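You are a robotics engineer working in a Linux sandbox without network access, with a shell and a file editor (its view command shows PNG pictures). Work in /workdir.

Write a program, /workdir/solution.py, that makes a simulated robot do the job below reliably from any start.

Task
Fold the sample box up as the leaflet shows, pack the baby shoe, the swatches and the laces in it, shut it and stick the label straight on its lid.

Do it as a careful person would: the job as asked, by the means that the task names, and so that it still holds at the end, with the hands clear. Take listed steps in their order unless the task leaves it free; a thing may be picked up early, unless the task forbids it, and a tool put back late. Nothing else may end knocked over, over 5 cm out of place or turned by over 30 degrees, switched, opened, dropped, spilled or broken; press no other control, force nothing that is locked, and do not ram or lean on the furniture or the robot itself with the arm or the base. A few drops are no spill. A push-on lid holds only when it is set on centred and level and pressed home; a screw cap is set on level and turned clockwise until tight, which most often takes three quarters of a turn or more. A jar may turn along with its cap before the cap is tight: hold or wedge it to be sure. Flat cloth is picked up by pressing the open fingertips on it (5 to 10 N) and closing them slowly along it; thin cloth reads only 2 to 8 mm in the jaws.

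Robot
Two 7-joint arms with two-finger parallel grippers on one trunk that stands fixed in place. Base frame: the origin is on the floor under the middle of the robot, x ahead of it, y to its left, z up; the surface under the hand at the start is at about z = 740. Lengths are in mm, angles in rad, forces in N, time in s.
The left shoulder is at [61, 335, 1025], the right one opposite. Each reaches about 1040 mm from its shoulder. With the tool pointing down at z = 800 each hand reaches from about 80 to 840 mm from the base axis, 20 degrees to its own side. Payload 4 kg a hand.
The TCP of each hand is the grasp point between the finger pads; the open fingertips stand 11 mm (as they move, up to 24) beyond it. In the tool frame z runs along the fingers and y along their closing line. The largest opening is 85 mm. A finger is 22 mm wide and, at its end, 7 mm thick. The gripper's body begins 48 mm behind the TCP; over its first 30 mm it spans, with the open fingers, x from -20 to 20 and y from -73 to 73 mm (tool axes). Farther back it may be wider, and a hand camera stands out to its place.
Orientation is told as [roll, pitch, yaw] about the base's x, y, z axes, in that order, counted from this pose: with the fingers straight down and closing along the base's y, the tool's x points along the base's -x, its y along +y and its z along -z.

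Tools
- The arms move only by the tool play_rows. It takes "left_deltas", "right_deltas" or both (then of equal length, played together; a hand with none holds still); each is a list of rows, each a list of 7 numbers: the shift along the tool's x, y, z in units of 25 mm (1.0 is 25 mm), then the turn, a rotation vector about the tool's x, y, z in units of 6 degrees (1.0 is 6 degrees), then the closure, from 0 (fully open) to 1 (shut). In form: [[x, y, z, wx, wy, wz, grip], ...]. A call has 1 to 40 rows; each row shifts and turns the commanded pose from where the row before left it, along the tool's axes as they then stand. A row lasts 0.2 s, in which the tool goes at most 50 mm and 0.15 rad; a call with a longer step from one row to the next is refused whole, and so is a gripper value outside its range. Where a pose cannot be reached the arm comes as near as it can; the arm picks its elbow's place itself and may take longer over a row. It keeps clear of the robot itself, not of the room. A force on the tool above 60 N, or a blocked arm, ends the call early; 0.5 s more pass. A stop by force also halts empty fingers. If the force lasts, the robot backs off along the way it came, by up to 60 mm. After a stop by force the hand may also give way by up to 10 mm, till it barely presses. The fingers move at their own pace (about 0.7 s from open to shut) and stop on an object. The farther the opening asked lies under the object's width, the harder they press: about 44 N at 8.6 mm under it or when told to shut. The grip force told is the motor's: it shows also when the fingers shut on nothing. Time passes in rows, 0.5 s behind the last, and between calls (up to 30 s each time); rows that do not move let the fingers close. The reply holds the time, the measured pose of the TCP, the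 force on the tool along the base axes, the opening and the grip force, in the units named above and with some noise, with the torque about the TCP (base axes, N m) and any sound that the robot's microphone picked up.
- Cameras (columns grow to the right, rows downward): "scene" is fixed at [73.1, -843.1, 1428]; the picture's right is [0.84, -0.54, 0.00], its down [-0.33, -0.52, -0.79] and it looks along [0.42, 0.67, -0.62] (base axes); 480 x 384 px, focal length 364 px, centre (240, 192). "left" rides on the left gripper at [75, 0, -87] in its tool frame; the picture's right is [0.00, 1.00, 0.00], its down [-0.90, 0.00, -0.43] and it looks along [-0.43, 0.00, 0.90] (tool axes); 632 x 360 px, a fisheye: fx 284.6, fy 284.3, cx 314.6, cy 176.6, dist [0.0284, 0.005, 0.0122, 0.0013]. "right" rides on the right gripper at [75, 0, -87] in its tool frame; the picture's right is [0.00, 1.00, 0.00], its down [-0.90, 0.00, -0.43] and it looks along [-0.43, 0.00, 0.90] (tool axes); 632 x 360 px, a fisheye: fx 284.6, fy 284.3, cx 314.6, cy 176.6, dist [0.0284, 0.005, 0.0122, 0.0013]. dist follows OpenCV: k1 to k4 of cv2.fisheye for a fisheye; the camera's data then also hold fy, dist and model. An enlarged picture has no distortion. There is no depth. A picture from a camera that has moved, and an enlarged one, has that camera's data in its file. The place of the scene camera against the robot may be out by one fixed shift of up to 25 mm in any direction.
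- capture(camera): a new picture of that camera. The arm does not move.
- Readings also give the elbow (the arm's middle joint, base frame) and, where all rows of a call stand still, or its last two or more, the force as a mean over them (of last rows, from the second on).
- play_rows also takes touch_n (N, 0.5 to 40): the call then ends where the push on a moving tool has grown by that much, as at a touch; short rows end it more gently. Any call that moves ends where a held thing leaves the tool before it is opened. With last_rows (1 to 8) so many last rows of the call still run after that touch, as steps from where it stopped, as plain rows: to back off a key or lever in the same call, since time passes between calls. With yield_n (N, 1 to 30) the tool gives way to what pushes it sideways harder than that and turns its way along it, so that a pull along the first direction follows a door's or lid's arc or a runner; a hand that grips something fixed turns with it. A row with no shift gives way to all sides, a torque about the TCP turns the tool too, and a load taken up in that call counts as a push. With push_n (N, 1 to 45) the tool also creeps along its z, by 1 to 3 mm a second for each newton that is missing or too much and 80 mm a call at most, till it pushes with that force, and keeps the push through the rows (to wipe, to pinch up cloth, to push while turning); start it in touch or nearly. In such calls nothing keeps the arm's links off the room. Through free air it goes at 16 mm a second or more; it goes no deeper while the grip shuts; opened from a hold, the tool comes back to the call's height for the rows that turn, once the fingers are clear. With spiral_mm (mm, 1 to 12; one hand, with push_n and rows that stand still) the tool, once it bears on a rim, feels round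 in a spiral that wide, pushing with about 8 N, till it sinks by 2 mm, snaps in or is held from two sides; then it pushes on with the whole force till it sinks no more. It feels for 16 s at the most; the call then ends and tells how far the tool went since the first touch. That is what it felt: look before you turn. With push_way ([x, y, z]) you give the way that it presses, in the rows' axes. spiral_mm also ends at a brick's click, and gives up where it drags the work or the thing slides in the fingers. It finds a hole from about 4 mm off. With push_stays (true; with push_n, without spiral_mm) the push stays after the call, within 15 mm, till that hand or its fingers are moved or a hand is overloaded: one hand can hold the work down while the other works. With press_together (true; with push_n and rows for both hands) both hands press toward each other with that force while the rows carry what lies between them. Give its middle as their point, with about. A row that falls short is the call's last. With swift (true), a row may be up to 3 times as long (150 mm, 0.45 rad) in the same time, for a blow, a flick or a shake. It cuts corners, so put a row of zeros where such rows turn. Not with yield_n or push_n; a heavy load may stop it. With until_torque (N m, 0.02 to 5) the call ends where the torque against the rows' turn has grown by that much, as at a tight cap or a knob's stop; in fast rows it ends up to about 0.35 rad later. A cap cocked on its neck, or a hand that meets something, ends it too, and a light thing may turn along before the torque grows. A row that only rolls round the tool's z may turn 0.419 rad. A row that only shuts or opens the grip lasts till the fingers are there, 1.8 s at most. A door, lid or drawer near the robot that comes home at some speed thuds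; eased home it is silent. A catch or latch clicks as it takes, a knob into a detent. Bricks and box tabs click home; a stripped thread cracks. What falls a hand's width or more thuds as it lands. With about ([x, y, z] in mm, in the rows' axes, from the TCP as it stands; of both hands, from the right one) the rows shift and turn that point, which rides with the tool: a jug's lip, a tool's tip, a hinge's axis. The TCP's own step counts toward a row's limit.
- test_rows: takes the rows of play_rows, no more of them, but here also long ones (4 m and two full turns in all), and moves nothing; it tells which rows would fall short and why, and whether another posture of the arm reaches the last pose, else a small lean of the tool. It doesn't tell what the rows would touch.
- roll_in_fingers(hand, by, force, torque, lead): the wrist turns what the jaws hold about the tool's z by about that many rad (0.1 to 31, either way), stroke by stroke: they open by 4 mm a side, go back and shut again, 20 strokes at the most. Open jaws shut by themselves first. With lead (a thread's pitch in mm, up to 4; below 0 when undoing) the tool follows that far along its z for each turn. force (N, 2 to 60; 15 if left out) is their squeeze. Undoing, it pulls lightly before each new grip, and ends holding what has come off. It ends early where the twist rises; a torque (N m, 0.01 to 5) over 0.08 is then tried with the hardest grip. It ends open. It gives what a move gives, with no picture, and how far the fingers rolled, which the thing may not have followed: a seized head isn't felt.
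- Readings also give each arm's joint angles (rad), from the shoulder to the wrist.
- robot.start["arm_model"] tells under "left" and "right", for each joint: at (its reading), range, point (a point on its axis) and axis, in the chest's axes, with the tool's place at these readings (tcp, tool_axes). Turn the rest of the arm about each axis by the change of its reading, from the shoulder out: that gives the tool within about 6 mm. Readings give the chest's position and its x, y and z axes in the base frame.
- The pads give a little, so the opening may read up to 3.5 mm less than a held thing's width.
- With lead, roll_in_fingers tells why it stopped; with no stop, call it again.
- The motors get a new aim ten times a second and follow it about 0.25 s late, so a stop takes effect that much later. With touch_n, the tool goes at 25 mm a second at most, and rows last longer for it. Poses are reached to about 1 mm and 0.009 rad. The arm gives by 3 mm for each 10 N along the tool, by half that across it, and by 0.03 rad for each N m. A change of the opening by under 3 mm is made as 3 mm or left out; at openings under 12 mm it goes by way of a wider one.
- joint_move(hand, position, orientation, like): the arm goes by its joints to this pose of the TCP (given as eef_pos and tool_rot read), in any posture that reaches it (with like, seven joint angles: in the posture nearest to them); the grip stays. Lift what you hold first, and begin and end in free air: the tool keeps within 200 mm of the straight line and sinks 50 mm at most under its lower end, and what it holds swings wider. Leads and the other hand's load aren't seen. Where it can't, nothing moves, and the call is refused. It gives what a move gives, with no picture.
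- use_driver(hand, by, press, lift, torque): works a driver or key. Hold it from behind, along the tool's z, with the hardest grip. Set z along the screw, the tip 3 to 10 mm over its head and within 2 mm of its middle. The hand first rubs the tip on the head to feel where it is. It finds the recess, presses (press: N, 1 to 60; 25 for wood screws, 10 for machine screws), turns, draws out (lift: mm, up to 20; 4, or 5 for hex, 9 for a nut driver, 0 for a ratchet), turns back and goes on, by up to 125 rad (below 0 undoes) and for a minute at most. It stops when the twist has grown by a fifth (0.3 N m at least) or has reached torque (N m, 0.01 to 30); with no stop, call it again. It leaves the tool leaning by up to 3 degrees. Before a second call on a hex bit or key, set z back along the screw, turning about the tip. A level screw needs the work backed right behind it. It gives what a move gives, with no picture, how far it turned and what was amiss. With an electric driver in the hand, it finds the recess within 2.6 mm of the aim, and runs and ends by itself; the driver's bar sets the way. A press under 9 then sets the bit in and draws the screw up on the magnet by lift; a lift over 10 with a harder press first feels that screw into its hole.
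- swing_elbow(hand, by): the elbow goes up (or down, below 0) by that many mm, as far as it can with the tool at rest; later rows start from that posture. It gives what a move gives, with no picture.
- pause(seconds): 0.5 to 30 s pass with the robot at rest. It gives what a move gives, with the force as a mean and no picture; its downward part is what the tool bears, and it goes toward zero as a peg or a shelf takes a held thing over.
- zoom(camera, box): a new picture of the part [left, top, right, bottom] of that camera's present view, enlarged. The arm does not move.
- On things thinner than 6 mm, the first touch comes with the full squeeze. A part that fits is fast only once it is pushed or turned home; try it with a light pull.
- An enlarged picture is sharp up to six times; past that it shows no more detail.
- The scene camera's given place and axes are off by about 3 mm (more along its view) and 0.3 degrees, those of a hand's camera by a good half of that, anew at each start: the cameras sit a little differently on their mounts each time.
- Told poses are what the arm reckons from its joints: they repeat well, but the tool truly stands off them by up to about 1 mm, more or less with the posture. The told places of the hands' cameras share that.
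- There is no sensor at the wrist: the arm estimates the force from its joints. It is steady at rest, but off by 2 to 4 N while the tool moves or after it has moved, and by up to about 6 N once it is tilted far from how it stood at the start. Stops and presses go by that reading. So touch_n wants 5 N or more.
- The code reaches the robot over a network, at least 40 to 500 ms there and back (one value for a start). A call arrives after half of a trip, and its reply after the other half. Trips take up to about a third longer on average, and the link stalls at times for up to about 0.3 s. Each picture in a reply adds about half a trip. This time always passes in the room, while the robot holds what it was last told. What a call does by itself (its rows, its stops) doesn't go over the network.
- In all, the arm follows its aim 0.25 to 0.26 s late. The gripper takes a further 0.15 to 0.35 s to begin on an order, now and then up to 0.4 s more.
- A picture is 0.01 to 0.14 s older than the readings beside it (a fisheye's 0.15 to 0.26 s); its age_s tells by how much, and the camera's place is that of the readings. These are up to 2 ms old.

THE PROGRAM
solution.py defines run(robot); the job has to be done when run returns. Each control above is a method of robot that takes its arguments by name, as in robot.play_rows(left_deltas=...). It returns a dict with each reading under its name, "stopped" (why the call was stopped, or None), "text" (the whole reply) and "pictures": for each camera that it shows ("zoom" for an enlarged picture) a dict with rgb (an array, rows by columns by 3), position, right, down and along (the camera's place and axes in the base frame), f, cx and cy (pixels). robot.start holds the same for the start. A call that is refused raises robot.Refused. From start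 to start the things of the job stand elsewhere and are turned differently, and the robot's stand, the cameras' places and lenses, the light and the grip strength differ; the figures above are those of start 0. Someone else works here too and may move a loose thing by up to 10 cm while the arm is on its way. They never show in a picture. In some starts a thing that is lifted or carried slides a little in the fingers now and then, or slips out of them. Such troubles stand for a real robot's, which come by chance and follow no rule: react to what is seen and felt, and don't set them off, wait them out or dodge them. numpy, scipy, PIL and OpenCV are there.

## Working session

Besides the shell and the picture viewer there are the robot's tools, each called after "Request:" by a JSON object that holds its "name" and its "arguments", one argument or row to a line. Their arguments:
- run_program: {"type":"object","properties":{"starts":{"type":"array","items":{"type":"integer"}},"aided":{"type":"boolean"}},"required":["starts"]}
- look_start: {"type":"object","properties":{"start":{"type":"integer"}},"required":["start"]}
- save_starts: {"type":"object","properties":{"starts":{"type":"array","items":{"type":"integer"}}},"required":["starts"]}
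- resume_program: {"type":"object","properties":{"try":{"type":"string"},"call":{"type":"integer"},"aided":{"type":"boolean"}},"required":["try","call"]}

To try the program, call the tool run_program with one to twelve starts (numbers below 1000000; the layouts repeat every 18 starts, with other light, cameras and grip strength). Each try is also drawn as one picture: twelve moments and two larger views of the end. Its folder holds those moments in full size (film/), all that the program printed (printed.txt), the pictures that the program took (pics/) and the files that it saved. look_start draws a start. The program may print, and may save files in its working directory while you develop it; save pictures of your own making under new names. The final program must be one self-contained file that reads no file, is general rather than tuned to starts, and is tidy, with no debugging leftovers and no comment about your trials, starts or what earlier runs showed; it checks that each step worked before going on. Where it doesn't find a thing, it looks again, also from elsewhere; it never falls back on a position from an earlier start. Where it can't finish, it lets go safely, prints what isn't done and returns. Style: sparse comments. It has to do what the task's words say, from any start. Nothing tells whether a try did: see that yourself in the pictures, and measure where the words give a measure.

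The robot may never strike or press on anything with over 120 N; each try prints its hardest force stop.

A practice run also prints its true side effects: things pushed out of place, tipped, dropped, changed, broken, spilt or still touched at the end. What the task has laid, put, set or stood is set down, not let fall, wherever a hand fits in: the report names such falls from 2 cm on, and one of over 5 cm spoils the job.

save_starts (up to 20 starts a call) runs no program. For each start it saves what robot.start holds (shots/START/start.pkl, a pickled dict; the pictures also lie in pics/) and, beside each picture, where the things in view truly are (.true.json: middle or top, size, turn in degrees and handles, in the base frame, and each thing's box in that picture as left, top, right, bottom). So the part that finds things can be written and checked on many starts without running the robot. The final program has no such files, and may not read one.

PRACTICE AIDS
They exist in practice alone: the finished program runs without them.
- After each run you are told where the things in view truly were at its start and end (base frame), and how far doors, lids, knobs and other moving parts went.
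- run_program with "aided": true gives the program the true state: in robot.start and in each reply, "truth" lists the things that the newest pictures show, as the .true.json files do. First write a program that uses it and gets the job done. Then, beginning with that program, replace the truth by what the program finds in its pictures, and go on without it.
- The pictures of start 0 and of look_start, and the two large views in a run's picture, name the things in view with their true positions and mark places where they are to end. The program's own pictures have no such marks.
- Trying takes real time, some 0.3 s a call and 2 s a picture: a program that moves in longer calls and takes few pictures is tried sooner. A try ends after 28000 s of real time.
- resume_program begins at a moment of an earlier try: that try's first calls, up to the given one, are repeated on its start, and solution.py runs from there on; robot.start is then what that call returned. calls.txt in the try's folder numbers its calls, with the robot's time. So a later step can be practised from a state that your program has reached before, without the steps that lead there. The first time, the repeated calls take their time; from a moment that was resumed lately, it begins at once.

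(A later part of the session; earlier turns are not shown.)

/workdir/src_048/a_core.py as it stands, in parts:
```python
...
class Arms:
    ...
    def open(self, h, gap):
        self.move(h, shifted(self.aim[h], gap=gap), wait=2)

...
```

View /workdir/runs/100_start585/film.png

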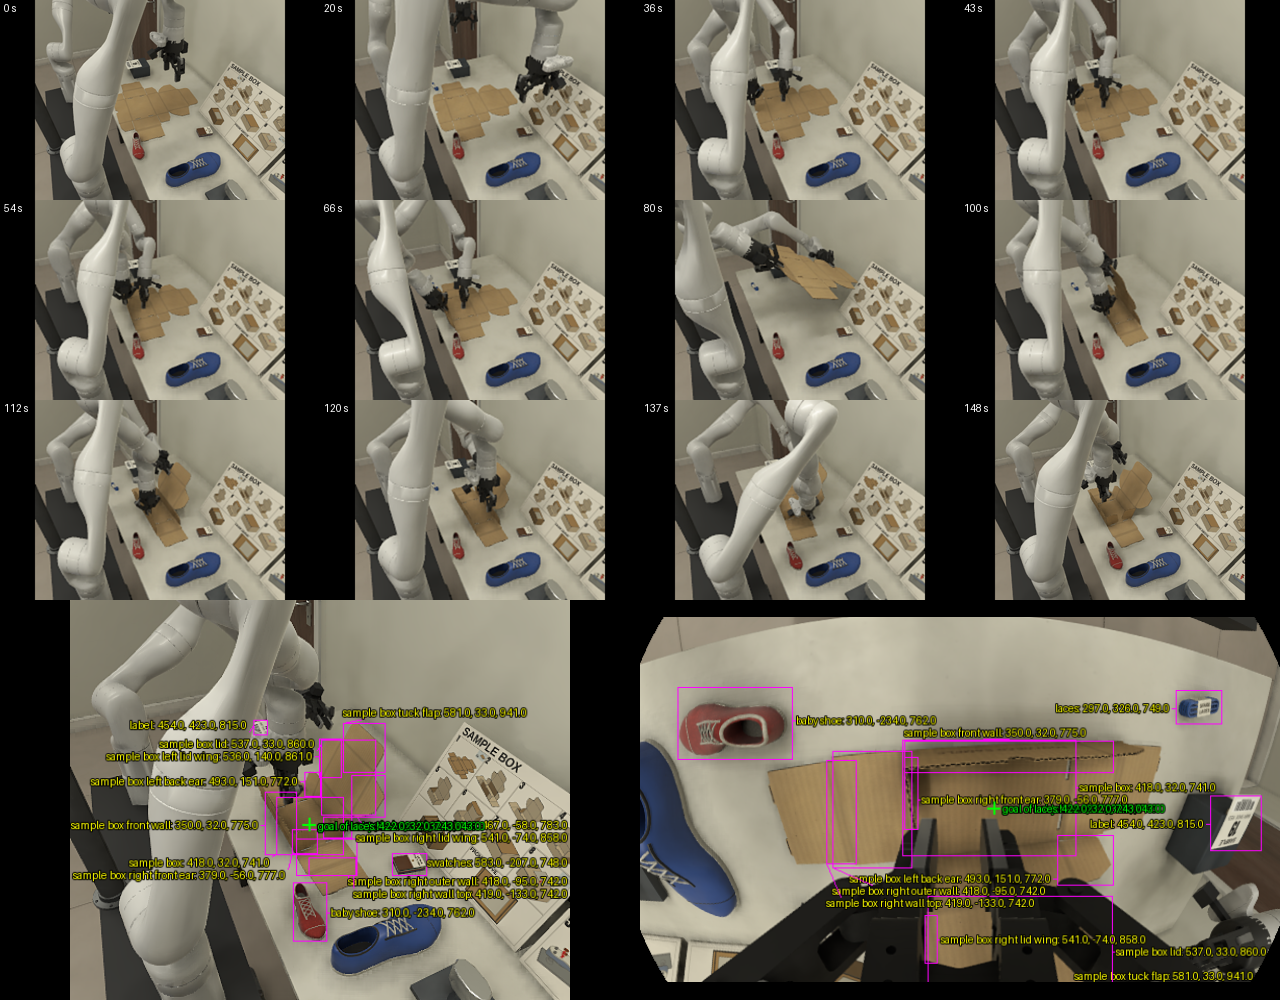

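```bash
cd /workdir && cat src/a_core.py
```

```text
"""Folds the sample box, packs the baby shoe, the swatches and the laces, shuts it and labels it.

Lengths are in mm, angles in degrees and forces in N. In the frame of the box, u points from the front wall to
the lid's hinge, v to the left and w up from the table.
"""
import math
import re
from contextlib import suppress

import cv2
import numpy as np
from scipy.optimize import least_squares
from scipy.spatial.transform import Rotation as Rot

TABLE = 740.0
CARD = 2.8
LID = 68.6
L, R = 1, -1
NAME = {L: 'left', R: 'right'}
DOWN = np.diag([-1.0, 1.0, -1.0])


class Trouble(Exception):
    pass


class Bump(Trouble):
    pass


# ---------------------------------------------------------------- geometry
def V(*a):
    return np.array(a, float)


def unit(v):
    return np.asarray(v, float) / np.linalg.norm(v)


def cs(deg):
    return V(math.cos(math.radians(deg)), math.sin(math.radians(deg)))


def turn(axis, deg):
    return cv2.Rodrigues(np.asarray(axis, float) * math.radians(deg))[0]


def rz(deg):
    return turn((0, 0, 1), deg)


def rotvec(M):
    return np.degrees(Rot.from_matrix(M).as_rotvec())


def wrap(deg, period=360.0):
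    return (deg + period / 2) % period - period / 2


def span(a, b, step):
    """Even steps from a to b, without a."""
    return np.linspace(a, b, int(np.linalg.norm(b - a) / step) + 2)[1:]


def rect(u0, u1, v0, v1):
    return V((u0, v0), (u1, v0), (u1, v1), (u0, v1))


def mirrored(half):
    return V(*[(u, -v) for u, v in half], *half[::-1])


# A hand pose is [x, y, z, yaw, lean_x, lean_y, gap]: the point between the fingertips, the turn about the tool's
# axis, the way the wrist leans from the vertical, and the opening.
def tcp(q):
    M = tool_axes(q)
    return q[:3] - M[:, 2] * tip_length(q[6]), M


def tip_length(gap):
    return float(np.interp(gap, [0, 21, 42, 64, 85], [23.8, 23.5, 21.6, 17.6, 10.8]))


def tool_axes(q):
    return turn((-q[5], q[4], 0), 1) @ rz(q[3]) @ DOWN


def posed(tip, M, gap, near):
    """The hand pose with the tool axes M, its yaw counted nearest to `near`."""
    up = -M[:, 2]
    side = np.hypot(*up[:2])
    lean = up[:2] / max(side, 1e-9) * math.degrees(math.atan2(side, up[2]))
    flat = turn((-lean[1], lean[0], 0), -1) @ M @ DOWN
    return V(*tip, near + wrap(math.degrees(math.atan2(flat[1, 0], flat[0, 0])) - near), *lean, gap)


def shifted(q, d=(0, 0, 0), gap=None):
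    q = q.copy()
    q[:3] += d
    if gap is not None:
        q[6] = gap
    return q


def raised(q, dz, gap=None):
    return shifted(q, (0, 0, dz), gap)


def at_least(q, w):
    return raised(q, max(0, TABLE + w - q[2]))


def backed(q, d, gap=None):
    return shifted(q, -tool_axes(q)[:, 2] * d, gap)


def turned(q, deg):
    return V(*q[:3], q[3] + deg, *(rz(deg)[:2, :2] @ q[4:6]), q[6])


def shoulder(h):
    return V(60, h * 332, 1025)


def wrist(h, q):
    """The way from the shoulder to the wrist."""
    return backed(q, 333)[:3] - shoulder(h)


def reach(h, q):
    return np.linalg.norm(wrist(h, q))


class Frame:
    """A place on the table. Hand poses are written for the left side (s = L) and mirrored for the right."""

    def __init__(self, x, y, yaw, z=TABLE):
        self.o, self.yaw, self.M = V(x, y, z), yaw, rz(yaw)

    def at(self, *p):
        return self.o + self.M @ V(*p)

    def local(self, p):
        return (np.asarray(p) - self.o) @ self.M

    def moved(self, du, dv, yaw=0.0, dw=0.0):
        return Frame(*self.at(du, dv, 0)[:2], self.yaw + yaw, self.o[2] + dw)

    def toward(self, F, share):
        return Frame(*(self.o + (F.o - self.o) * share)[:2], self.yaw + (F.yaw - self.yaw) * share)

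    def near(self, F, mm, deg, period=360.0):
        return np.linalg.norm(F.o - self.o) < mm and abs(wrap(F.yaw - self.yaw, period)) < deg

    def tilted(self, lift, pitch):
        """The same frame lifted, with its far end raised about the front crease."""
        F = self.moved(0, 0)
        F.M = self.M @ turn((0, -1, 0), pitch)
        F.o = self.at(-64, 0, lift) + F.M @ V(64, 0, 0)
        return F

    def pose(self, s, u, v, w, yaw=0.0, lu=0.0, lv=0.0, gap=0.0):
        return V(*self.at(u, s * v, w), self.yaw + s * yaw, *(self.M @ V(lu, s * lv, 0))[:2], gap)

    def grip(self, s, tip, up, camera, gap, yaw):
        """The hand pose with the wrist toward `up` and the camera on the side `camera`."""
        m = V(1, s, 1)
        z, x = -self.M @ (unit(up) * m), self.M @ (unit(camera) * m)
        return posed(self.at(*(tip * m)), np.column_stack([x, np.cross(z, x), z]), gap, self.yaw + s * yaw)


def aside(h, yaw, gap=0.0):
    """A waiting pose at the hand's own side."""
    return Frame(0, 0, 0).pose(h, 505, 330, 220, yaw, 0, 45, gap)


# ---------------------------------------------------------------- arms
class Arms:
    def __init__(self, robot):
        self.robot, self.last = robot, robot.start
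        self.cast = {h: colour_cast(self.last['pictures'][NAME[h]]) for h in NAME}
        self.mount = dict.fromkeys(NAME, np.zeros(6))
        self.clicks = self.strain = 0
        self.aim = {}
        for h in NAME:
            roll = math.degrees(self.read(h, 'joint angles')[6])
            self.aim[h] = V(0, 0, 0, h * (150 - roll), 0, 0, self.width(h) if self.width(h) > 4 else 0)
            self.settle(h)

    def take(self, reply):
        self.last = reply
        self.clicks += ' '.join(re.findall('heard:.*', reply['text'])).count('click')

    def read(self, h, key):
        return self.last[NAME[h] + '_' + key]

    def force(self, h):
        return V(*self.read(h, 'wrist_force'))

    def width(self, h):
        return min(85.0, self.read(h, 'gripper_width'))

    def holds(self, h):
        return self.aim[h][6] == 0 and self.width(h) > 1.5

    def pose(self, h):
        M = Rot.from_euler('xyz', self.read(h, 'tool_rot')).as_matrix() @ DOWN
        gap = self.aim[h][6]
        return posed(V(*self.read(h, 'eef_pos')) + M[:, 2] * tip_length(gap), M, gap, self.aim[h][3])

    def settle(self, h):
        self.aim[h] = self.pose(h)

    @staticmethod
    def steps(a, b, speed, spin):
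        n = 1
        while True:
            ends = [tcp(a + (b - a) * i / n) for i in range(n + 1)]
            need = max(max(np.linalg.norm(q - p) / speed, np.linalg.norm(rotvec(M.T @ N)) / spin)
                       for (p, M), (q, N) in zip(ends, ends[1:]))
            if need <= 1.001 and abs(b[3] - a[3]) < 90 * n:
                return n
            n = max(n + 1, math.ceil(n * need - 0.01))

    def rows(self, h, way, counts):
        """Each row with the pose at which it ends."""
        q, out = self.aim[h], []
        p, M = tcp(q)
        for goal, n in zip(way, counts):
            for i in range(1, n + 1):
                mid = q + (goal - q) * i / n
                p1, M1 = tcp(mid)
                row = [*(p1 - p) @ M / 25, *rotvec(M.T @ M1) / 6, 1 - goal[6] / 85]
                out.append(([float(x) for x in row], mid))
                p, M = p1, M1
            q = goal
        return out

    def go(self, ways, speed=40.0, spin=8.0, wait=0, abreast=False, **options):
        """Moves the hands through their poses at `speed` mm and `spin` degrees a row; False after a touch or a loss."""
        counts = {h: [self.steps(a, b, speed, spin) for a, b in zip([self.aim[h], *way], way)] for h, way in ways.items()}
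        if abreast:
            counts = dict.fromkeys(ways, np.max(list(counts.values()), 0))
        rows = {h: self.rows(h, way, counts[h]) for h, way in ways.items()}
        n = max(map(len, rows.values())) + wait
        for r in rows.values():
            r += [([0.0] * 6 + r[-1][0][6:], r[-1][1])] * (n - len(r))
        held = [h for h in ways if self.holds(h)]
        for i in range(0, n, 40):
            self.take(self.robot.play_rows(**{NAME[h] + '_deltas': [x[0] for x in r[i:i + 40]] for h, r in rows.items()}, **options))
            trace(self)
            why = self.last['stopped'] or ''.join(re.findall(r'\w+ hand out of reach.*', self.last['text'])[:1])
            if why:
                return self.recover(why, {h: r[i:] for h, r in rows.items()}, held, options)
            for h, r in rows.items():
                self.aim[h] = r[min(n, i + 40) - 1][1]
        self.strain = 0
        return True

    def recover(self, why, rows, held, options):
        """Takes up the poses after a call that ended early, and goes on where nothing was hit or lost."""
        row = re.search(r'row (\d+)', why)
        done, culprit = int(row.group(1)) - 1 if row else 0, L if 'left hand' in why else R
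        rest = {h: [shifted(q, gap=85 * (1 - x[6])) for x, q in rows[h][done:]] if h in rows else [self.aim[h]] for h in NAME}
        for h, way in rest.items():
            self.aim[h] = way[0]
        for h in NAME if self.last['stopped'] else [culprit]:
            self.settle(h)
        if 'as was asked' in why:
            return False
        if 'left the tool' in why:
            if culprit in held and self.aim[culprit][6] == 0:
                self.pause(1)
                if not self.holds(culprit):
                    return False
        elif 'out of reach' in why and self.strain < 6:
            self.lift_elbow(culprit, 30)
            self.strain += 1
            if self.strain > 1 and len(rest[culprit]) == 1 and np.linalg.norm((rest[culprit][0] - self.aim[culprit])[:3]) < 20:
                self.strain = 0
                return True
            rest = {h: way[min(self.strain, len(way) - 1):] for h, way in rest.items()}
        else:
            if -culprit not in rows:
                self.move(-culprit, *rest[-culprit])
            raise Bump(why)
        return self.go(rest, 46, 8.5, **options)

    def slant(self, h):
        """How far the elbow stands beside its highest place."""
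        return (self.read(h, 'elbow') - shoulder(h)) @ unit(np.cross((0, 0, h), wrist(h, self.aim[h])))

    def lift_elbow(self, h, slack):
        before = math.inf
        while slack < abs(self.slant(h)) < before - 10:
            before = abs(self.slant(h))
            self.take(self.robot.swing_elbow(hand=NAME[h], by=300))
            note('elbow', NAME[h], before, self.slant(h), np.degrees(self.read(h, 'joint angles')).round(), self.last['text'].split('\n')[0][:150])

    def unwind(self):
        """Brings empty arms whose shoulder or wrist stands the other way round into their usual posture."""
        for h in NAME:
            if max(abs(np.degrees(self.read(h, 'joint angles'))[[0, 2, 4]])) < 110:
                continue
            note('unwind', np.degrees(self.read(h, 'joint angles')).round())
            q = V(390, h * 330, 1080, self.aim[h][3], 0, 0, self.aim[h][6])
            with suppress(Bump):
                self.travel({h: q}, 290)
            if self.pose(h)[2] > TABLE + 250:
                q[3] = h * 150
                p, M = tcp(q)
                with suppress(self.robot.Refused):
                    self.take(self.robot.joint_move(hand=NAME[h], position=p.tolist(), like=[0, 0.1, 0, 1.5, 0, 1.5, 0],
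                                                    orientation=Rot.from_matrix(M @ DOWN).as_euler('xyz').tolist()))
                    self.aim[h] = q
                self.settle(h)
            note('unwound', np.degrees(self.read(h, 'joint angles')).round())

    def move(self, h, *way, **options):
        return self.go({h: way}, **options)

    def travel(self, goals, w):
        """Up, across at the height w or more, and down to the goals in free air."""
        self.go({h: [at_least(self.aim[h], w), at_least(q, w), q] for h, q in goals.items()}, 45, 8.4)
        for h in goals:
            if not self.holds(-h):
                self.lift_elbow(h, 110)
            self.settle(h)

    def jaws(self, h, gap):
        """Sets the opening while the hand stays where it is."""
        self.move(h, backed(self.aim[h], tip_length(self.aim[h][6]) - tip_length(gap), gap), wait=2)

    def shut(self, h, q):
        self.move(h, shifted(q, gap=0), wait=3)
        return self.holds(h)

    def bear(self, h, n):
        """Lowers or lifts the hand till it bears down with the force n."""
        for _ in range(3):
            more = n - self.force(h)[2]
            if abs(more) < 3:
                break
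            self.move(h, raised(self.aim[h], -np.clip(0.5 * more, -10, 8)), speed=5)

    def weigh(self, h, q, give):
        """Bears down near q till the arm gives by so many mm: a hand that lies on its side reads its force too badly."""
        self.move(h, raised(q, -give), speed=12)
        self.move(h, raised(q, np.clip(self.pose(h)[2] - q[2], -4, 3) - give))

    def press(self, h, q, n, sideways=(0, 0, 0)):
        self.move(h, q, pushing(h, q, V(*sideways) + (0, 0, -n)), speed=7)

    def let_go(self, *hands):
        """Sets down what the hands hold, opens them and lifts them."""
        for h in hands:
            self.settle(h)
        holding = [h for h in hands if self.holds(h)]
        if holding:
            depth = min(self.aim[h][2] for h in holding) - TABLE - 4
            self.go({h: [raised(self.aim[h], -depth)] for h in holding}, 10, touch_n=8)
        self.go({h: [shifted(self.aim[h], gap=min(85, self.width(h) + 20))] for h in hands}, wait=2)
        away = {h: backed(self.aim[h], 50 + 0.6 * np.hypot(*self.aim[h][4:6])) for h in hands}
        self.go({h: [q, at_least(q, 160)] for h, q in away.items()}, 20)

    def pause(self, seconds):
        self.take(self.robot.pause(seconds=seconds))

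    def look(self, *hands):
        self.pause(0.5)
        return [View(seen(self.robot.capture(camera=NAME[h]))['pictures'][NAME[h]], h, self.cast[h], self.mount[h]) for h in hands]


def pushing(h, q, force):
    """The aim at which the springy arm holds its fingertip at q with that force."""
    r, z = V(q[0] - 60, q[1] - h * 330, 0) / 1000, V(0, 0, 1)
    side = np.cross(z, r)
    give = np.diag([0.7, 0.7, 0.3 + 1.05 * r @ r]) + 0.9 * np.outer(side, side) + 0.48 * (np.outer(r, z) + np.outer(z, r))
    return shifted(q, give @ np.asarray(force, float))
```

```bash
cd /workdir && cat src/d_fold.py
```

```text
# ---------------------------------------------------------------- folding the front and the back wall
class Crease:
    """Fingertip poses in the plane across a crease; e points from the crease out along the flat flap."""

    def __init__(self, B, s, at, e, yaw):
        self.B, self.s, self.at, self.e, self.yaw = B, s, V(*at), V(*e), yaw
        self.out = B.M @ V(e[0], s * e[1], 0)

    def tip(self, x, w, gap=0.0):
        return self.B.pose(self.s, *(self.at + self.e * x), w, self.yaw, gap=gap)

    def corner(self, a, r):
        """The fingertip's corner on the edge of a flap that is r long and raised by a."""
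        c, sn = cs(a)
        return self.tip(r * c + 1.4 * sn + 6.5, 1.4 + r * sn - 1.4 * c)

    def vector(self, a, radial, along):
        c, sn = cs(a)
        return self.out * (radial * c - along * sn) + V(0, 0, radial * sn + along * c)


def peel(A, C, length, squeeze, lift, end):
    """Pushes on the edge of a flat flap and takes it up along its arc by friction."""
    h = C.s
    A.move(h, C.tip(length + 7, 70), raised(C.corner(0, length + 7), 8))
    for extra in range(3):
        down = pushing(h, C.corner(0, length + 7 + 3 * extra), (0, 0, -4 - 2 * extra))
        with suppress(Bump):
            A.move(h, raised(down, 9), down, down, pushing(h, C.corner(0, length), C.vector(0, -squeeze(0), -3 - extra)), speed=6)
        off = (A.pose(h) - C.corner(0, length))[:3]
        log(A, 'push %.1f' % (off @ C.out), [h, -h], C.B)
        if off[2] < 1.6 and off @ C.out < 5:
            break
        A.move(h, raised(A.pose(h), 8))
    length += np.clip(off @ C.out, -6, 4)
    angles = [0, *span(0, 20, 5.1), 20, *span(20, end, 8.5)]
    A.move(h, *(pushing(h, C.corner(a, length), C.vector(a, -squeeze(a), lift * min(1, a / 14) - 0.5)) for a in angles))
    log(A, 'peeled', [h], C.B)


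def push_up(A, C, length, start, end):
    """Raises a flap that stands at `start` or somewhat higher with the side of the finger."""
    beside_edge = lambda a, off=0: C.tip(length * cs(a)[0] + 11.5 + off, max(1, length * cs(a)[1] - 8))
    push = lambda a, lift: pushing(C.s, beside_edge(a), V(0, 0, lift) - np.interp(a, (20, 60), (12, 6)) * C.out)
    A.move(C.s, C.tip(length + 24, 70), raised(beside_edge(start, 12), 10), speed=30)
    A.move(C.s, beside_edge(start, 12), push(start, 0), speed=6)
    A.move(C.s, *(push(a, 2) for a in span(start, end, 8.5)))
    log(A, 'pushed up', [C.s], C.B)


def front_angle(view, B, v):
    """The least angle by which the front wall stands up, as seen from over its edge."""
    line = lambda c, s: [(-64 - 64 * c, d - v, CARD + 64 * s) for d in range(20, 91, 5)]
    return next((a for a in range(0, 60, 3) if share(view, 'card', B, line(*cs(a))) > 0.4), 60)


def front_grip(B, a, gap=0.0, r=43.0, out=0.0):
    """The right hand's pinch on the front wall, raised by a."""
    c, s = cs(a)
    return B.grip(R, V(-64 - r * c - out * s, 50, 1.4 + r * s - out * c), V(-c, 0, s), (0, -1, 0), gap, 90)


def lid_grip(B, a, gap=0.0, bend=0.0):
    """The left hand's pinch on the lid from its side, with the back wall raised by a."""
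    wall, e, v = V(cs(a)[0], 0, cs(a)[1]), V(cs(a + bend)[0], 0, cs(a + bend)[1]), V(0, 1, 0)
    c, s = cs(80)
    return B.grip(L, V(64, 62, 1.4) + 68.3 * wall + 110 * e, c * e + s * v, c * v - s * e, gap, 270)


def raise_front(A, B, edge):
    """Raises the front wall and takes hold of it; gives the blank's frame, or None where it has moved or was missed."""
    # The wall is pushed away from the place where its edge crosses the table's.
    v = max((30, 50, 68), key=lambda v: min(abs(B.at(-133.5, -v, 0)[0] - edge), 12) - v / 30)
    place = lambda B: (B.pose(L, 10, 5 - v, CARD + 2.8, 180, 14, 25), Crease(B, R, (-64, v), (-1, 0), 90))
    hold, C = place(B)
    A.travel({L: raised(hold, 50), R: C.tip(75, 80)}, 80)
    views = A.look(L, R)
    note('blank', fit_edges(views, B, FLAT, 6)[0], v, *(len(edge_marks(view, B, FLAT, 6)[0]) for view in views))
    if min(len(edge_marks(view, B, FLAT, 6)[0]) for view in views) < 25:
        return None
    B = fit_edges(views, B, FLAT, 6)[0]
    hold, C = place(B)
    A.travel({L: raised(hold, 6), R: C.tip(75, 80)}, 0)
    A.press(L, hold, 26, 6 * C.out)
    for attempt in range(4):
        start = front_angle(*A.look(R), B, v)
        log(A, 'front at %d' % start, [], B)
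        if start >= 30:
            break
        # A wall that slipped off the finger looks flat, but stands too high to be peeled.
        if start > 6 or attempt % 2:
            push_up(A, C, 67.5, start, 78)
        else:
            peel(A, C, 67.5, lambda a: 13 - a / 14, 3.5, 82)
        A.pause(2)
        A.move(R, C.tip(75, 80))
    a = next((a for a in range(64, 86, 2) if reach(R, front_grip(B, a)) > 275), 86)
    catch = front_grip(B, a, 80, 33, max(0, 68 * cs(a - 36)[1] - 34))
    A.move(R, backed(catch, 55), catch, speed=25)
    A.move(R, front_grip(B, a, 44, 38), speed=10, wait=1)
    caught = A.shut(R, front_grip(B, a)) and A.width(R) < 4.4
    log(A, 'pinched %d' % a, [R], B)
    if not caught:
        A.jaws(R, 30)
        A.move(R, backed(A.aim[R], 50))
    A.move(L, backed(hold, 60), aside(L, 220))
    return B if caught else None


def raise_back(A, B, D):
    """Lifts the blank by its front wall, creases both walls in the air and lands it at D; False where it was lost."""
    E = Frame(445, 0, 0)
    air = E.tilted(305, -16)
    a = 90 - np.hypot(*A.aim[R][4:6])
    A.go({R: [front_grip(B.tilted(150, 0), a), front_grip(B.toward(E, 0.7).tilted(240, 0), a - 12), front_grip(air, 25)],
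          L: [backed(lid_grip(air, 0, 85), 100)]}, 35)
    air = E.tilted(305, -21)
    for a in (-2, -14, 10, -2):
        if not A.holds(R):
            return False
        A.move(L, backed(lid_grip(air, a, 85), 90), lid_grip(air, a, 85), speed=30)
        A.move(L, lid_grip(air, a), speed=10, wait=3)
        log(A, 'lid', [R, L], E)
        if A.holds(L):
            break
        A.jaws(L, 85)
        A.move(L, backed(A.aim[L], 90))

    # Share of the way to D, lift, pitch, front wall, back wall, lid; then the rows to get there and the rest in seconds.
    now = (0, 305, -21, 20, a, 0)
    for *then, rows, rest in ((0, 130, 25, 143, 25, 0, 16, 10), (1, 70, 0, 90, 75, 0, 10, 0), (1, 0, 0, 80, 105, 0, 7, 0),
                              (1, 0, 0, 76, 138, -40, 8, 2), (1, 0, 0, 100, 90, -42, 8, 0), (1, 0, 0, 90, 88, -20, 3, 0)):
        if not (A.holds(L) and A.holds(R)):
            return False
        path = [(E.toward(D, t).tilted(lift, pitch), *angles) for t, lift, pitch, *angles in np.linspace(now, then, rows + 1)[1:]]
        A.go({R: [front_grip(F, f) for F, f, _, _ in path], L: [lid_grip(F, b, 0, lid) for F, _, b, lid in path]}, 35, abreast=True)
        log(A, 'carried', [R, L], D)
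        if rest:
            A.pause(rest)
        now = then
    A.weigh(L, A.aim[L], 11)
    A.jaws(R, 30)
    A.move(R, backed(A.aim[R], 60))
    return A.holds(L)


# ---------------------------------------------------------------- folding the sides
def find_box(A, h, B, shape, v=25.0):
    """Looks down on the box from its front, and again from other places till its shape shows."""
    for du, dv, dw in ((0, 0, 0), (-25, 30, 40), (-40, 90, 90), (-60, 0, 110)):
        A.travel({h: B.pose(h, -30 + du, v + dv, 175 + dw, gap=60)}, 140)
        view, = A.look(h)
        F = spot_shape(view, B, shape, 110 + dw)
        if F is not None and B.near(F, 25, 8):
            log(A, 'box', [], F)
            return F, view
        B = F or B
    if F is None:
        raise Trouble('the box does not look as it should')
    return F, view


def ear_pose(B, s, end, a):
    """The fingertip behind the front (-1) or the back (1) ear, turned in by a."""
    c, sn = cs(a)
    off = 1.4 + 11 * abs(c) + 6 * max(sn, 0)
    return B.pose(s, end * (66 - 46 * sn + off * c), 90 + 46 * c + off * sn, np.interp(a, (0, 150), (24, 14)),
                  0, -2 - 12 * end * min(a / 90, 1), 25)


def fold_ear(A, B, s, end, slant=0):
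    """Sweeps an ear right round, so that it springs back no farther than square; its wall may slant outward."""
    behind = B.pose(s, (90 + 0.8 * slant) * end - 3, 139, 26, 8, (slant - 8) * end, 25)
    A.move(s, backed(behind, 65), behind, *(ear_pose(B, s, end, a) for a in span(-10, 172, 20)), speed=30, wait=10)
    log(A, 'ear', [s], B)
    A.move(s, ear_pose(B, s, end, 130), ear_pose(B, s, end, 90), B.pose(s, end * 5, 120, 30, 0, -4 * end, 25),
           B.pose(s, 0, 160, 90, 0, 0, 25))


def erect_front(A, B):
    way = [B.pose(R, u, 55, w, 0, 0, 10) for u, w in ((-60, 110), (-110, 95), (-105, 45), (-74, 45), (-86, 45))]
    A.move(R, *way[:4], speed=30, wait=3)
    A.move(R, way[4], speed=5)
    A.move(R, way[1])


def push_back(A, B, d):
    """Pushes a box that has slid forward back under the lid that the left hand holds, so that the back wall stands upright."""
    way = [B.pose(R, u, 0, w, 0, 0, 10) for u, w in ((-60, 110), (-110, 95), (-100, 8), (d - 72, 8))]
    A.move(R, *way[:3], speed=30)
    A.move(R, way[3], speed=5, wait=3)
    log(A, 'pushed back', [R, L], B)
    A.move(R, way[2], way[1], speed=15)


def hem_grip(B, s, outer, inner, gap=0.0):
    """The pinch on the inner wall, with the outer and the inner wall at these angles to the table."""
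    hem = V(93.3, 1.4) + 68 * cs(outer) + 6.8 * cs(0.85 * outer + 0.15 * inner)
    return B.pose(s, 0, *(hem + 43 * cs(inner)), 0, 0, 90 - inner, gap)


def lift_side(A, B, s):
    """Creases the inner and the outer wall of a side and leaves them half raised."""
    C = Crease(B, s, (0, 168.1), (0, 1), 0)
    for attempt in range(4):
        if attempt % 2:
            push_up(A, C, 66, 0, 84)
        else:
            peel(A, C, 66, lambda a: 11 - a / 20, 2.5, 92)
        A.move(s, C.tip(45, 80), backed(hem_grip(B, s, 0, 64, 72), 45), hem_grip(B, s, 0, 64, 72), speed=25)
        caught = A.shut(s, hem_grip(B, s, 0, 64))
        log(A, 'hem', [s], B)
        if caught:
            A.move(s, *(hem_grip(B, s, a, 64 + a / 2) for a in span(0, 76, 15)), speed=20)
            A.move(s, hem_grip(B, s, 45, 82), hem_grip(B, s, 45, 82, 40), backed(hem_grip(B, s, 45, 82, 40), 45), speed=20)
            log(A, 'let go', [s], B)
            return
        A.move(s, backed(A.aim[s], 45))
    raise Trouble('the %s side does not come up' % NAME[s])


def astride(B, s, v, w, lean, gap):
    """Jaws across the side wall, leaning outward by `lean`, and toward the robot to keep the hand off the lid."""
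    (c, sn), up, front = cs(np.interp(lean, (0, 48), (20, 6))), V(0, *cs(90 - lean)), V(-1, 0, 0)
    return B.grip(s, V(28, v, w) + (11 * sn - 0.8) * up, c * up + sn * front, c * front - sn * up, gap, 0)


def straddle(B, s, outer, inner, d, lean, gap=None):
    """The inner fingertip on the inner wall, d from the hem, and the outer one against the outer wall."""
    c, sn = cs(lean)
    tip = V(93.3, 1.4) + 68 * cs(outer) + 6.8 * cs(outer + 10) + d * cs(inner) + 1.4 * cs(inner - 90)
    if gap is None:
        n = cs(outer - 90)
        gap = (2 - (tip - (93.3, 1.4)) @ n) / (V(c, -sn) @ n)
    return astride(B, s, *(tip + gap / 2 * V(c, -sn)), lean, gap)


def roll_side(A, B, s):
    """Rolls the inner wall over the ears and presses its tabs into their slots."""
    P = lambda *poses: [straddle(B, s, *p) for p in poses]
    A.move(s, astride(B, s, 215, 130, 25, 40), astride(B, s, 205, 72, 42, 40))
    A.move(s, *P((40, 82, 34, 45, 40), (58, 104, 34, 45, 45), (74, 122, 38, 48, 55), (80, 138, 45, 48, 62)), speed=15)
    log(A, 'astride', [s], B)
    A.move(s, *P((83, 152, 45, 45), (84, 166, 44, 40), (84, 180, 42, 32), (85, 200, 41, 22), (86, 220, 40, 12)), speed=6, spin=4)
    log(A, 'level', [s], B)
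    A.move(s, *P((88, 240, 40, 4), (90, 255, 42, 0)), speed=5, spin=4)
    log(A, 'down', [s], B)
    if A.force(s)[2] < 24:
        # The inner finger lays the wall against the ears; a firm grip would take up the push that is meant for the tabs.
        for v, gap in ((97, 12), (95, 11), (98, 12), (90, 10)):
            A.move(s, astride(B, s, 87.5, 15, 0, 15), astride(B, s, 89.5, 9, 0, 15), speed=4)
            A.move(s, astride(B, s, 91, 9, 0, gap), wait=2)
            A.move(s, astride(B, s, v, 9, 0, gap), speed=2)
            A.bear(s, 25)
            A.bear(s, 42)
            log(A, 'pressed', [s], B)
            A.jaws(s, 15)
            log(A, 'loose', [s], B)
            if A.clicks >= 2:
                break
    A.move(s, astride(B, s, 90, 40, 0, 15), speed=10)
    A.jaws(s, 30)
    A.move(s, astride(B, s, 90, 100, 0, 30))


def fold_side(A, B, s):
    """Folds the ears and the double wall of one side while the other hand holds the box down."""
    B, _ = find_box(A, s, B, FLAP[s], 165)
    log(A, 'bearing', [-s], B)
    for end in (-1, 1):
        fold_ear(A, B, s, end)
    if s == R:
        erect_front(A, B)
        A.weigh(L, lid_grip(B, 93, 0, -10), 11)
        log(A, 'held', [L], B)
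    held = B
    for slant in (15, 28, None):
        B, view = find_box(A, s, B, FLAP[s], 185)
        slid = -held.local(B.o)[0]
        if s == R and slid > 5:
            push_back(A, B, slid)
            B, view = find_box(A, s, B.moved(slid, 0), FLAP[s], 185)
        behind = [(u, s * v, 0) for u in range(76, 97, 4) for v in range(104, 145, 4)]
        card, bare = (share(view, colour, B, behind) for colour in ('card', 'pale'))
        log(A, 'behind %.2f %.2f' % (card, bare), [], B)
        if card < 0.1 + bare / 2:
            break
        if slant is None:
            raise Trouble('the %s back ear does not fold in' % NAME[s])
        fold_ear(A, B, s, 1, slant)
    lift_side(A, B, s)
    A.clicks = 0
    for attempt in range(6):
        try:
            roll_side(A, B, s)
        except Bump:
            A.let_go(s)
        A.travel({s: B.pose(s, -20, 110, 175, gap=60)}, 110)
        view, = A.look(s)
        outside = share(view, 'card', B, [(u, s * v, 45) for u in range(-40, 21, 10) for v in (108, 114, 120)])
        log(A, 'outside %.2f clicks %d' % (outside, A.clicks), [], B)
        if outside > 0.3:
            A.clicks = 0
        elif A.clicks >= 2:
            return B
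        elif attempt > 2:
            print('The %s side stands, but its tabs were not both heard to click.' % NAME[s])
            return B
    raise Trouble('the %s side does not lock' % NAME[s])


def hold_wall(A, B, h):
    """Takes a finished side wall and holds the box down by it."""
    A.move(h, B.pose(h, -10, 90, 100, gap=34))
    A.move(h, B.pose(h, -10, 90, 48, gap=34), speed=20)
    if not A.shut(h, A.aim[h]):
        raise Trouble('the %s wall is not between the fingers' % NAME[h])
    A.bear(h, 20)
    log(A, 'wall held', [R, L], B)


def slide_box(A, B, W, h):
    """Slides the box from B to W by the wall that the hand holds, and lets go of it."""
    A.move(-h, lane(B, -h, 0, 60))
    A.bear(h, 2)
    A.move(h, W.pose(h, *(B.local(A.aim[h][:3]) * (1, h, 1))), speed=20, spin=4)
    A.jaws(h, 34)
    A.move(h, raised(A.aim[h], 70))
    return W


def lean_lid(A, B):
    """The left hand bends the lid back, out of the hands' way, and lets go of it."""
    A.move(L, raised(A.aim[L], A.pose(L)[2] - A.aim[L][2]))
    A.move(L, *(lid_grip(B, 88, 0, b) for b in (-20, -35, -50)), speed=20, wait=8)
    A.move(L, lid_grip(B, 88, 0, -25), lid_grip(B, 88, 50, -25), backed(lid_grip(B, 88, 50, -25), 100))
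    A.move(L, B.pose(L, 20, 220, 200, 150, 0, 30, 60))


def fold_box(A, table):
    for _ in range(5):
        B = table.survey(A)
        D = table.folding_place()
        with suppress(Bump):
            B = raise_front(A, B, table.edge)
            if B is not None and raise_back(A, B, D):
                break
        A.let_go(L, R)
    else:
        raise Trouble('the front and the back wall do not come up')
    B = fold_side(A, D, R)
    hold_wall(A, B, R)
    lean_lid(A, B)
    B = fold_side(A, B, L)
    return slide_box(A, B, table.packing_place(B), R)
```

```bash
cd /workdir && cat src/z_dbg.py; cat dev/build.sh; cat dev/ends.py; python3 - <<'E'
from PIL import Image
d='runs/100_start585/'
fs=[d+'film/09_120s.png',d+'film/10_137s.png',d+'film/11_148s.png',d+'pics/065_right.png']
ims=[Image.open(f).convert('RGB') for f in fs]
print([i.size for i in ims])
W=Image.new('RGB',(1400,1100))
for k,i in enumerate(ims):
    s=700/i.size[0]
    W.paste(i.resize((700,int(i.size[1]*s))),((k%2)*700,(k//2)*560))
W.save('tmp/a.png')
E
sed -n 48,60p runs/100_start585/calls.txt
```

```text
SHORT = {'front wall': 'F', 'back wall': 'B', 'lid': 'Lid', 'tuck flap': 'T', 'left front ear': 'LFe', 'left back ear': 'LBe',
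         'right front ear': 'RFe', 'right back ear': 'RBe', 'left outer wall': 'LO', 'left wall top': 'LT', 'left inner wall': 'LI',
         'right outer wall': 'RO', 'right wall top': 'RT', 'right inner wall': 'RI', 'left lid wing': 'LW', 'right lid wing': 'RW'}
SEEN, TRUE, PEND, CALLS = {}, {}, [], [0]


def out(s):
    with open('log.txt', 'a') as f:
        f.write(s + '\n')


def seen(r):
    TRUE.update({t['name']: t for t in r.get('truth', [])})
    return r


def fmt(x):
    if isinstance(x, Frame):
        return '(%.1f,%.1f,%.1f)' % (*x.o[:2], x.yaw)
    if isinstance(x, np.ndarray):
        return str(np.round(x, 1).tolist())
    return '%.2f' % x if isinstance(x, float) else str(x)


def true_of(name):
    t = TRUE.get({'blank': 'sample box', 'boot': 'football boot'}.get(name, name))
    return t and 'T(%d,%d,%d)' % (*t['centre'][:2], wrap(t['yaw'] + (0 if name == 'laces' else 90)))


def note(*a):
    name = a[1] if a[0] == 'spot' else a[0]
    name = 'blank' if name.startswith('shape') else name
    out('   ' + ' '.join(map(fmt, a)) + ' ' + (true_of(name) or ''))


def trace(A):
    seen(A.last)
    for ln in A.last['text'].split('\n'):
        if ln and not ln.startswith(('t:', 'left_', 'right_', 'chest', 'left joints', 'right joints', 'stops so', 'hardest')):
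            out(' !! t%.0f %s' % (A.last['t'], ln[:200]))


def log(A, tag='', hands=(), B=None):
    T = {t['name']: t for t in A.last.get('truth', [])}
    s = '%s t%.0f' % (tag, A.last['t'])
    for h in hands:
        p, f = A.pose(h)[:3], A.force(h)
        d = A.aim[h][:3] - p
        if B is not None:
            p, f, d = B.local(p), f @ B.M, d @ B.M
        s += ' %s[%.1f %.1f %.1f] d[%.0f %.0f %.0f] f[%.0f %.0f %.0f]' % (NAME[h][0], *p, *d, *f)
        s += ' e%d j%d,%d,%d|%d,%d,%d' % (A.slant(h), *np.degrees(A.read(h, 'joint angles'))[[0, 1, 2, 4, 5, 6]])
        if A.width(h) > 1:
            s += ' w%.1f' % A.width(h)
    if 'sample box' in T and B is not None:
        b = T['sample box']
        s += ' box%.0f,%.0f,%.0f/%d' % (*B.local(b['centre'])[:2], wrap(b['yaw'] + 90 - B.yaw), b['tilt'])
    for k, v in SHORT.items():
        if 'sample box ' + k in T:
            a = T['sample box ' + k]['now']
            if abs(a - SEEN.get(k, 0)) > 1.9:
                s += ' %s%.0f' % (v, a)
                SEEN[k] = a
    out(s)


def resumed(robot, yl, yr):
    """Arms for a resumed try, with the hands' yaws near yl and yr."""
    pics = robot.start.setdefault('pictures', {})
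    for h in NAME:
        if NAME[h] not in pics:
            pics[NAME[h]] = robot.capture(camera=NAME[h])['pictures'][NAME[h]]
    A = Arms(robot)
    A.cast = dict.fromkeys(NAME, np.ones(3))
    for h, yaw in ((L, yl), (R, yr)):
        A.aim[h][3] = yaw
        A.settle(h)
    return A
#!/bin/bash
cd /workdir; cat src/[a-f]_*.py src/z_dbg.py "$@" > solution.py; python3 -m py_compile solution.py
import glob,sys
sys.path.insert(0,'/workdir/dev')
from PIL import Image, ImageDraw
ds=sorted(glob.glob('/workdir/runs/%s_start*'%sys.argv[1]),key=lambda d:int(d.split('start')[1]))
W=Image.new('RGB',(300*6,200*((len(ds)+2)//3)))
for n,d in enumerate(ds):
    p=sorted(glob.glob(d+'/pics/*.png'))
    i=max(k for k,f in enumerate(p) if f.endswith('left.png'))
    j=[k for k,f in enumerate(p[:i]) if f.endswith('left.png') and p[k+1].endswith('right.png') and p[k+2].endswith('right.png')]
    print(d[-9:],len(p),''.join(f.split('_')[-1][0] for f in p),open(d+'/printed.txt').read().strip())
    for k,f in enumerate((p[max(j)+1],p[-1])):
        im=Image.open(f).convert('RGB').crop((190,65,490,265)); ImageDraw.Draw(im).text((3,3),d.split('start')[1],fill=(255,0,255))
        W.paste(im,(300*(2*(n%3)+k),200*(n//3)))
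W.resize((W.width*4//5,W.height*4//5),Image.LANCZOS).save('/workdir/tmp/a.png')
[(640, 400), (640, 400), (640, 400), (632, 360)]
48 121.2 s pause
49 121.5 s capture
50 128.4 s play_rows
51 130.4 s play_rows
52 136.6 s play_rows
53 138.6 s play_rows
54 141.7 s play_rows
55 142.8 s play_rows
56 144.2 s play_rows
57 146.1 s play_rows
58 148.2 s play_rows
```

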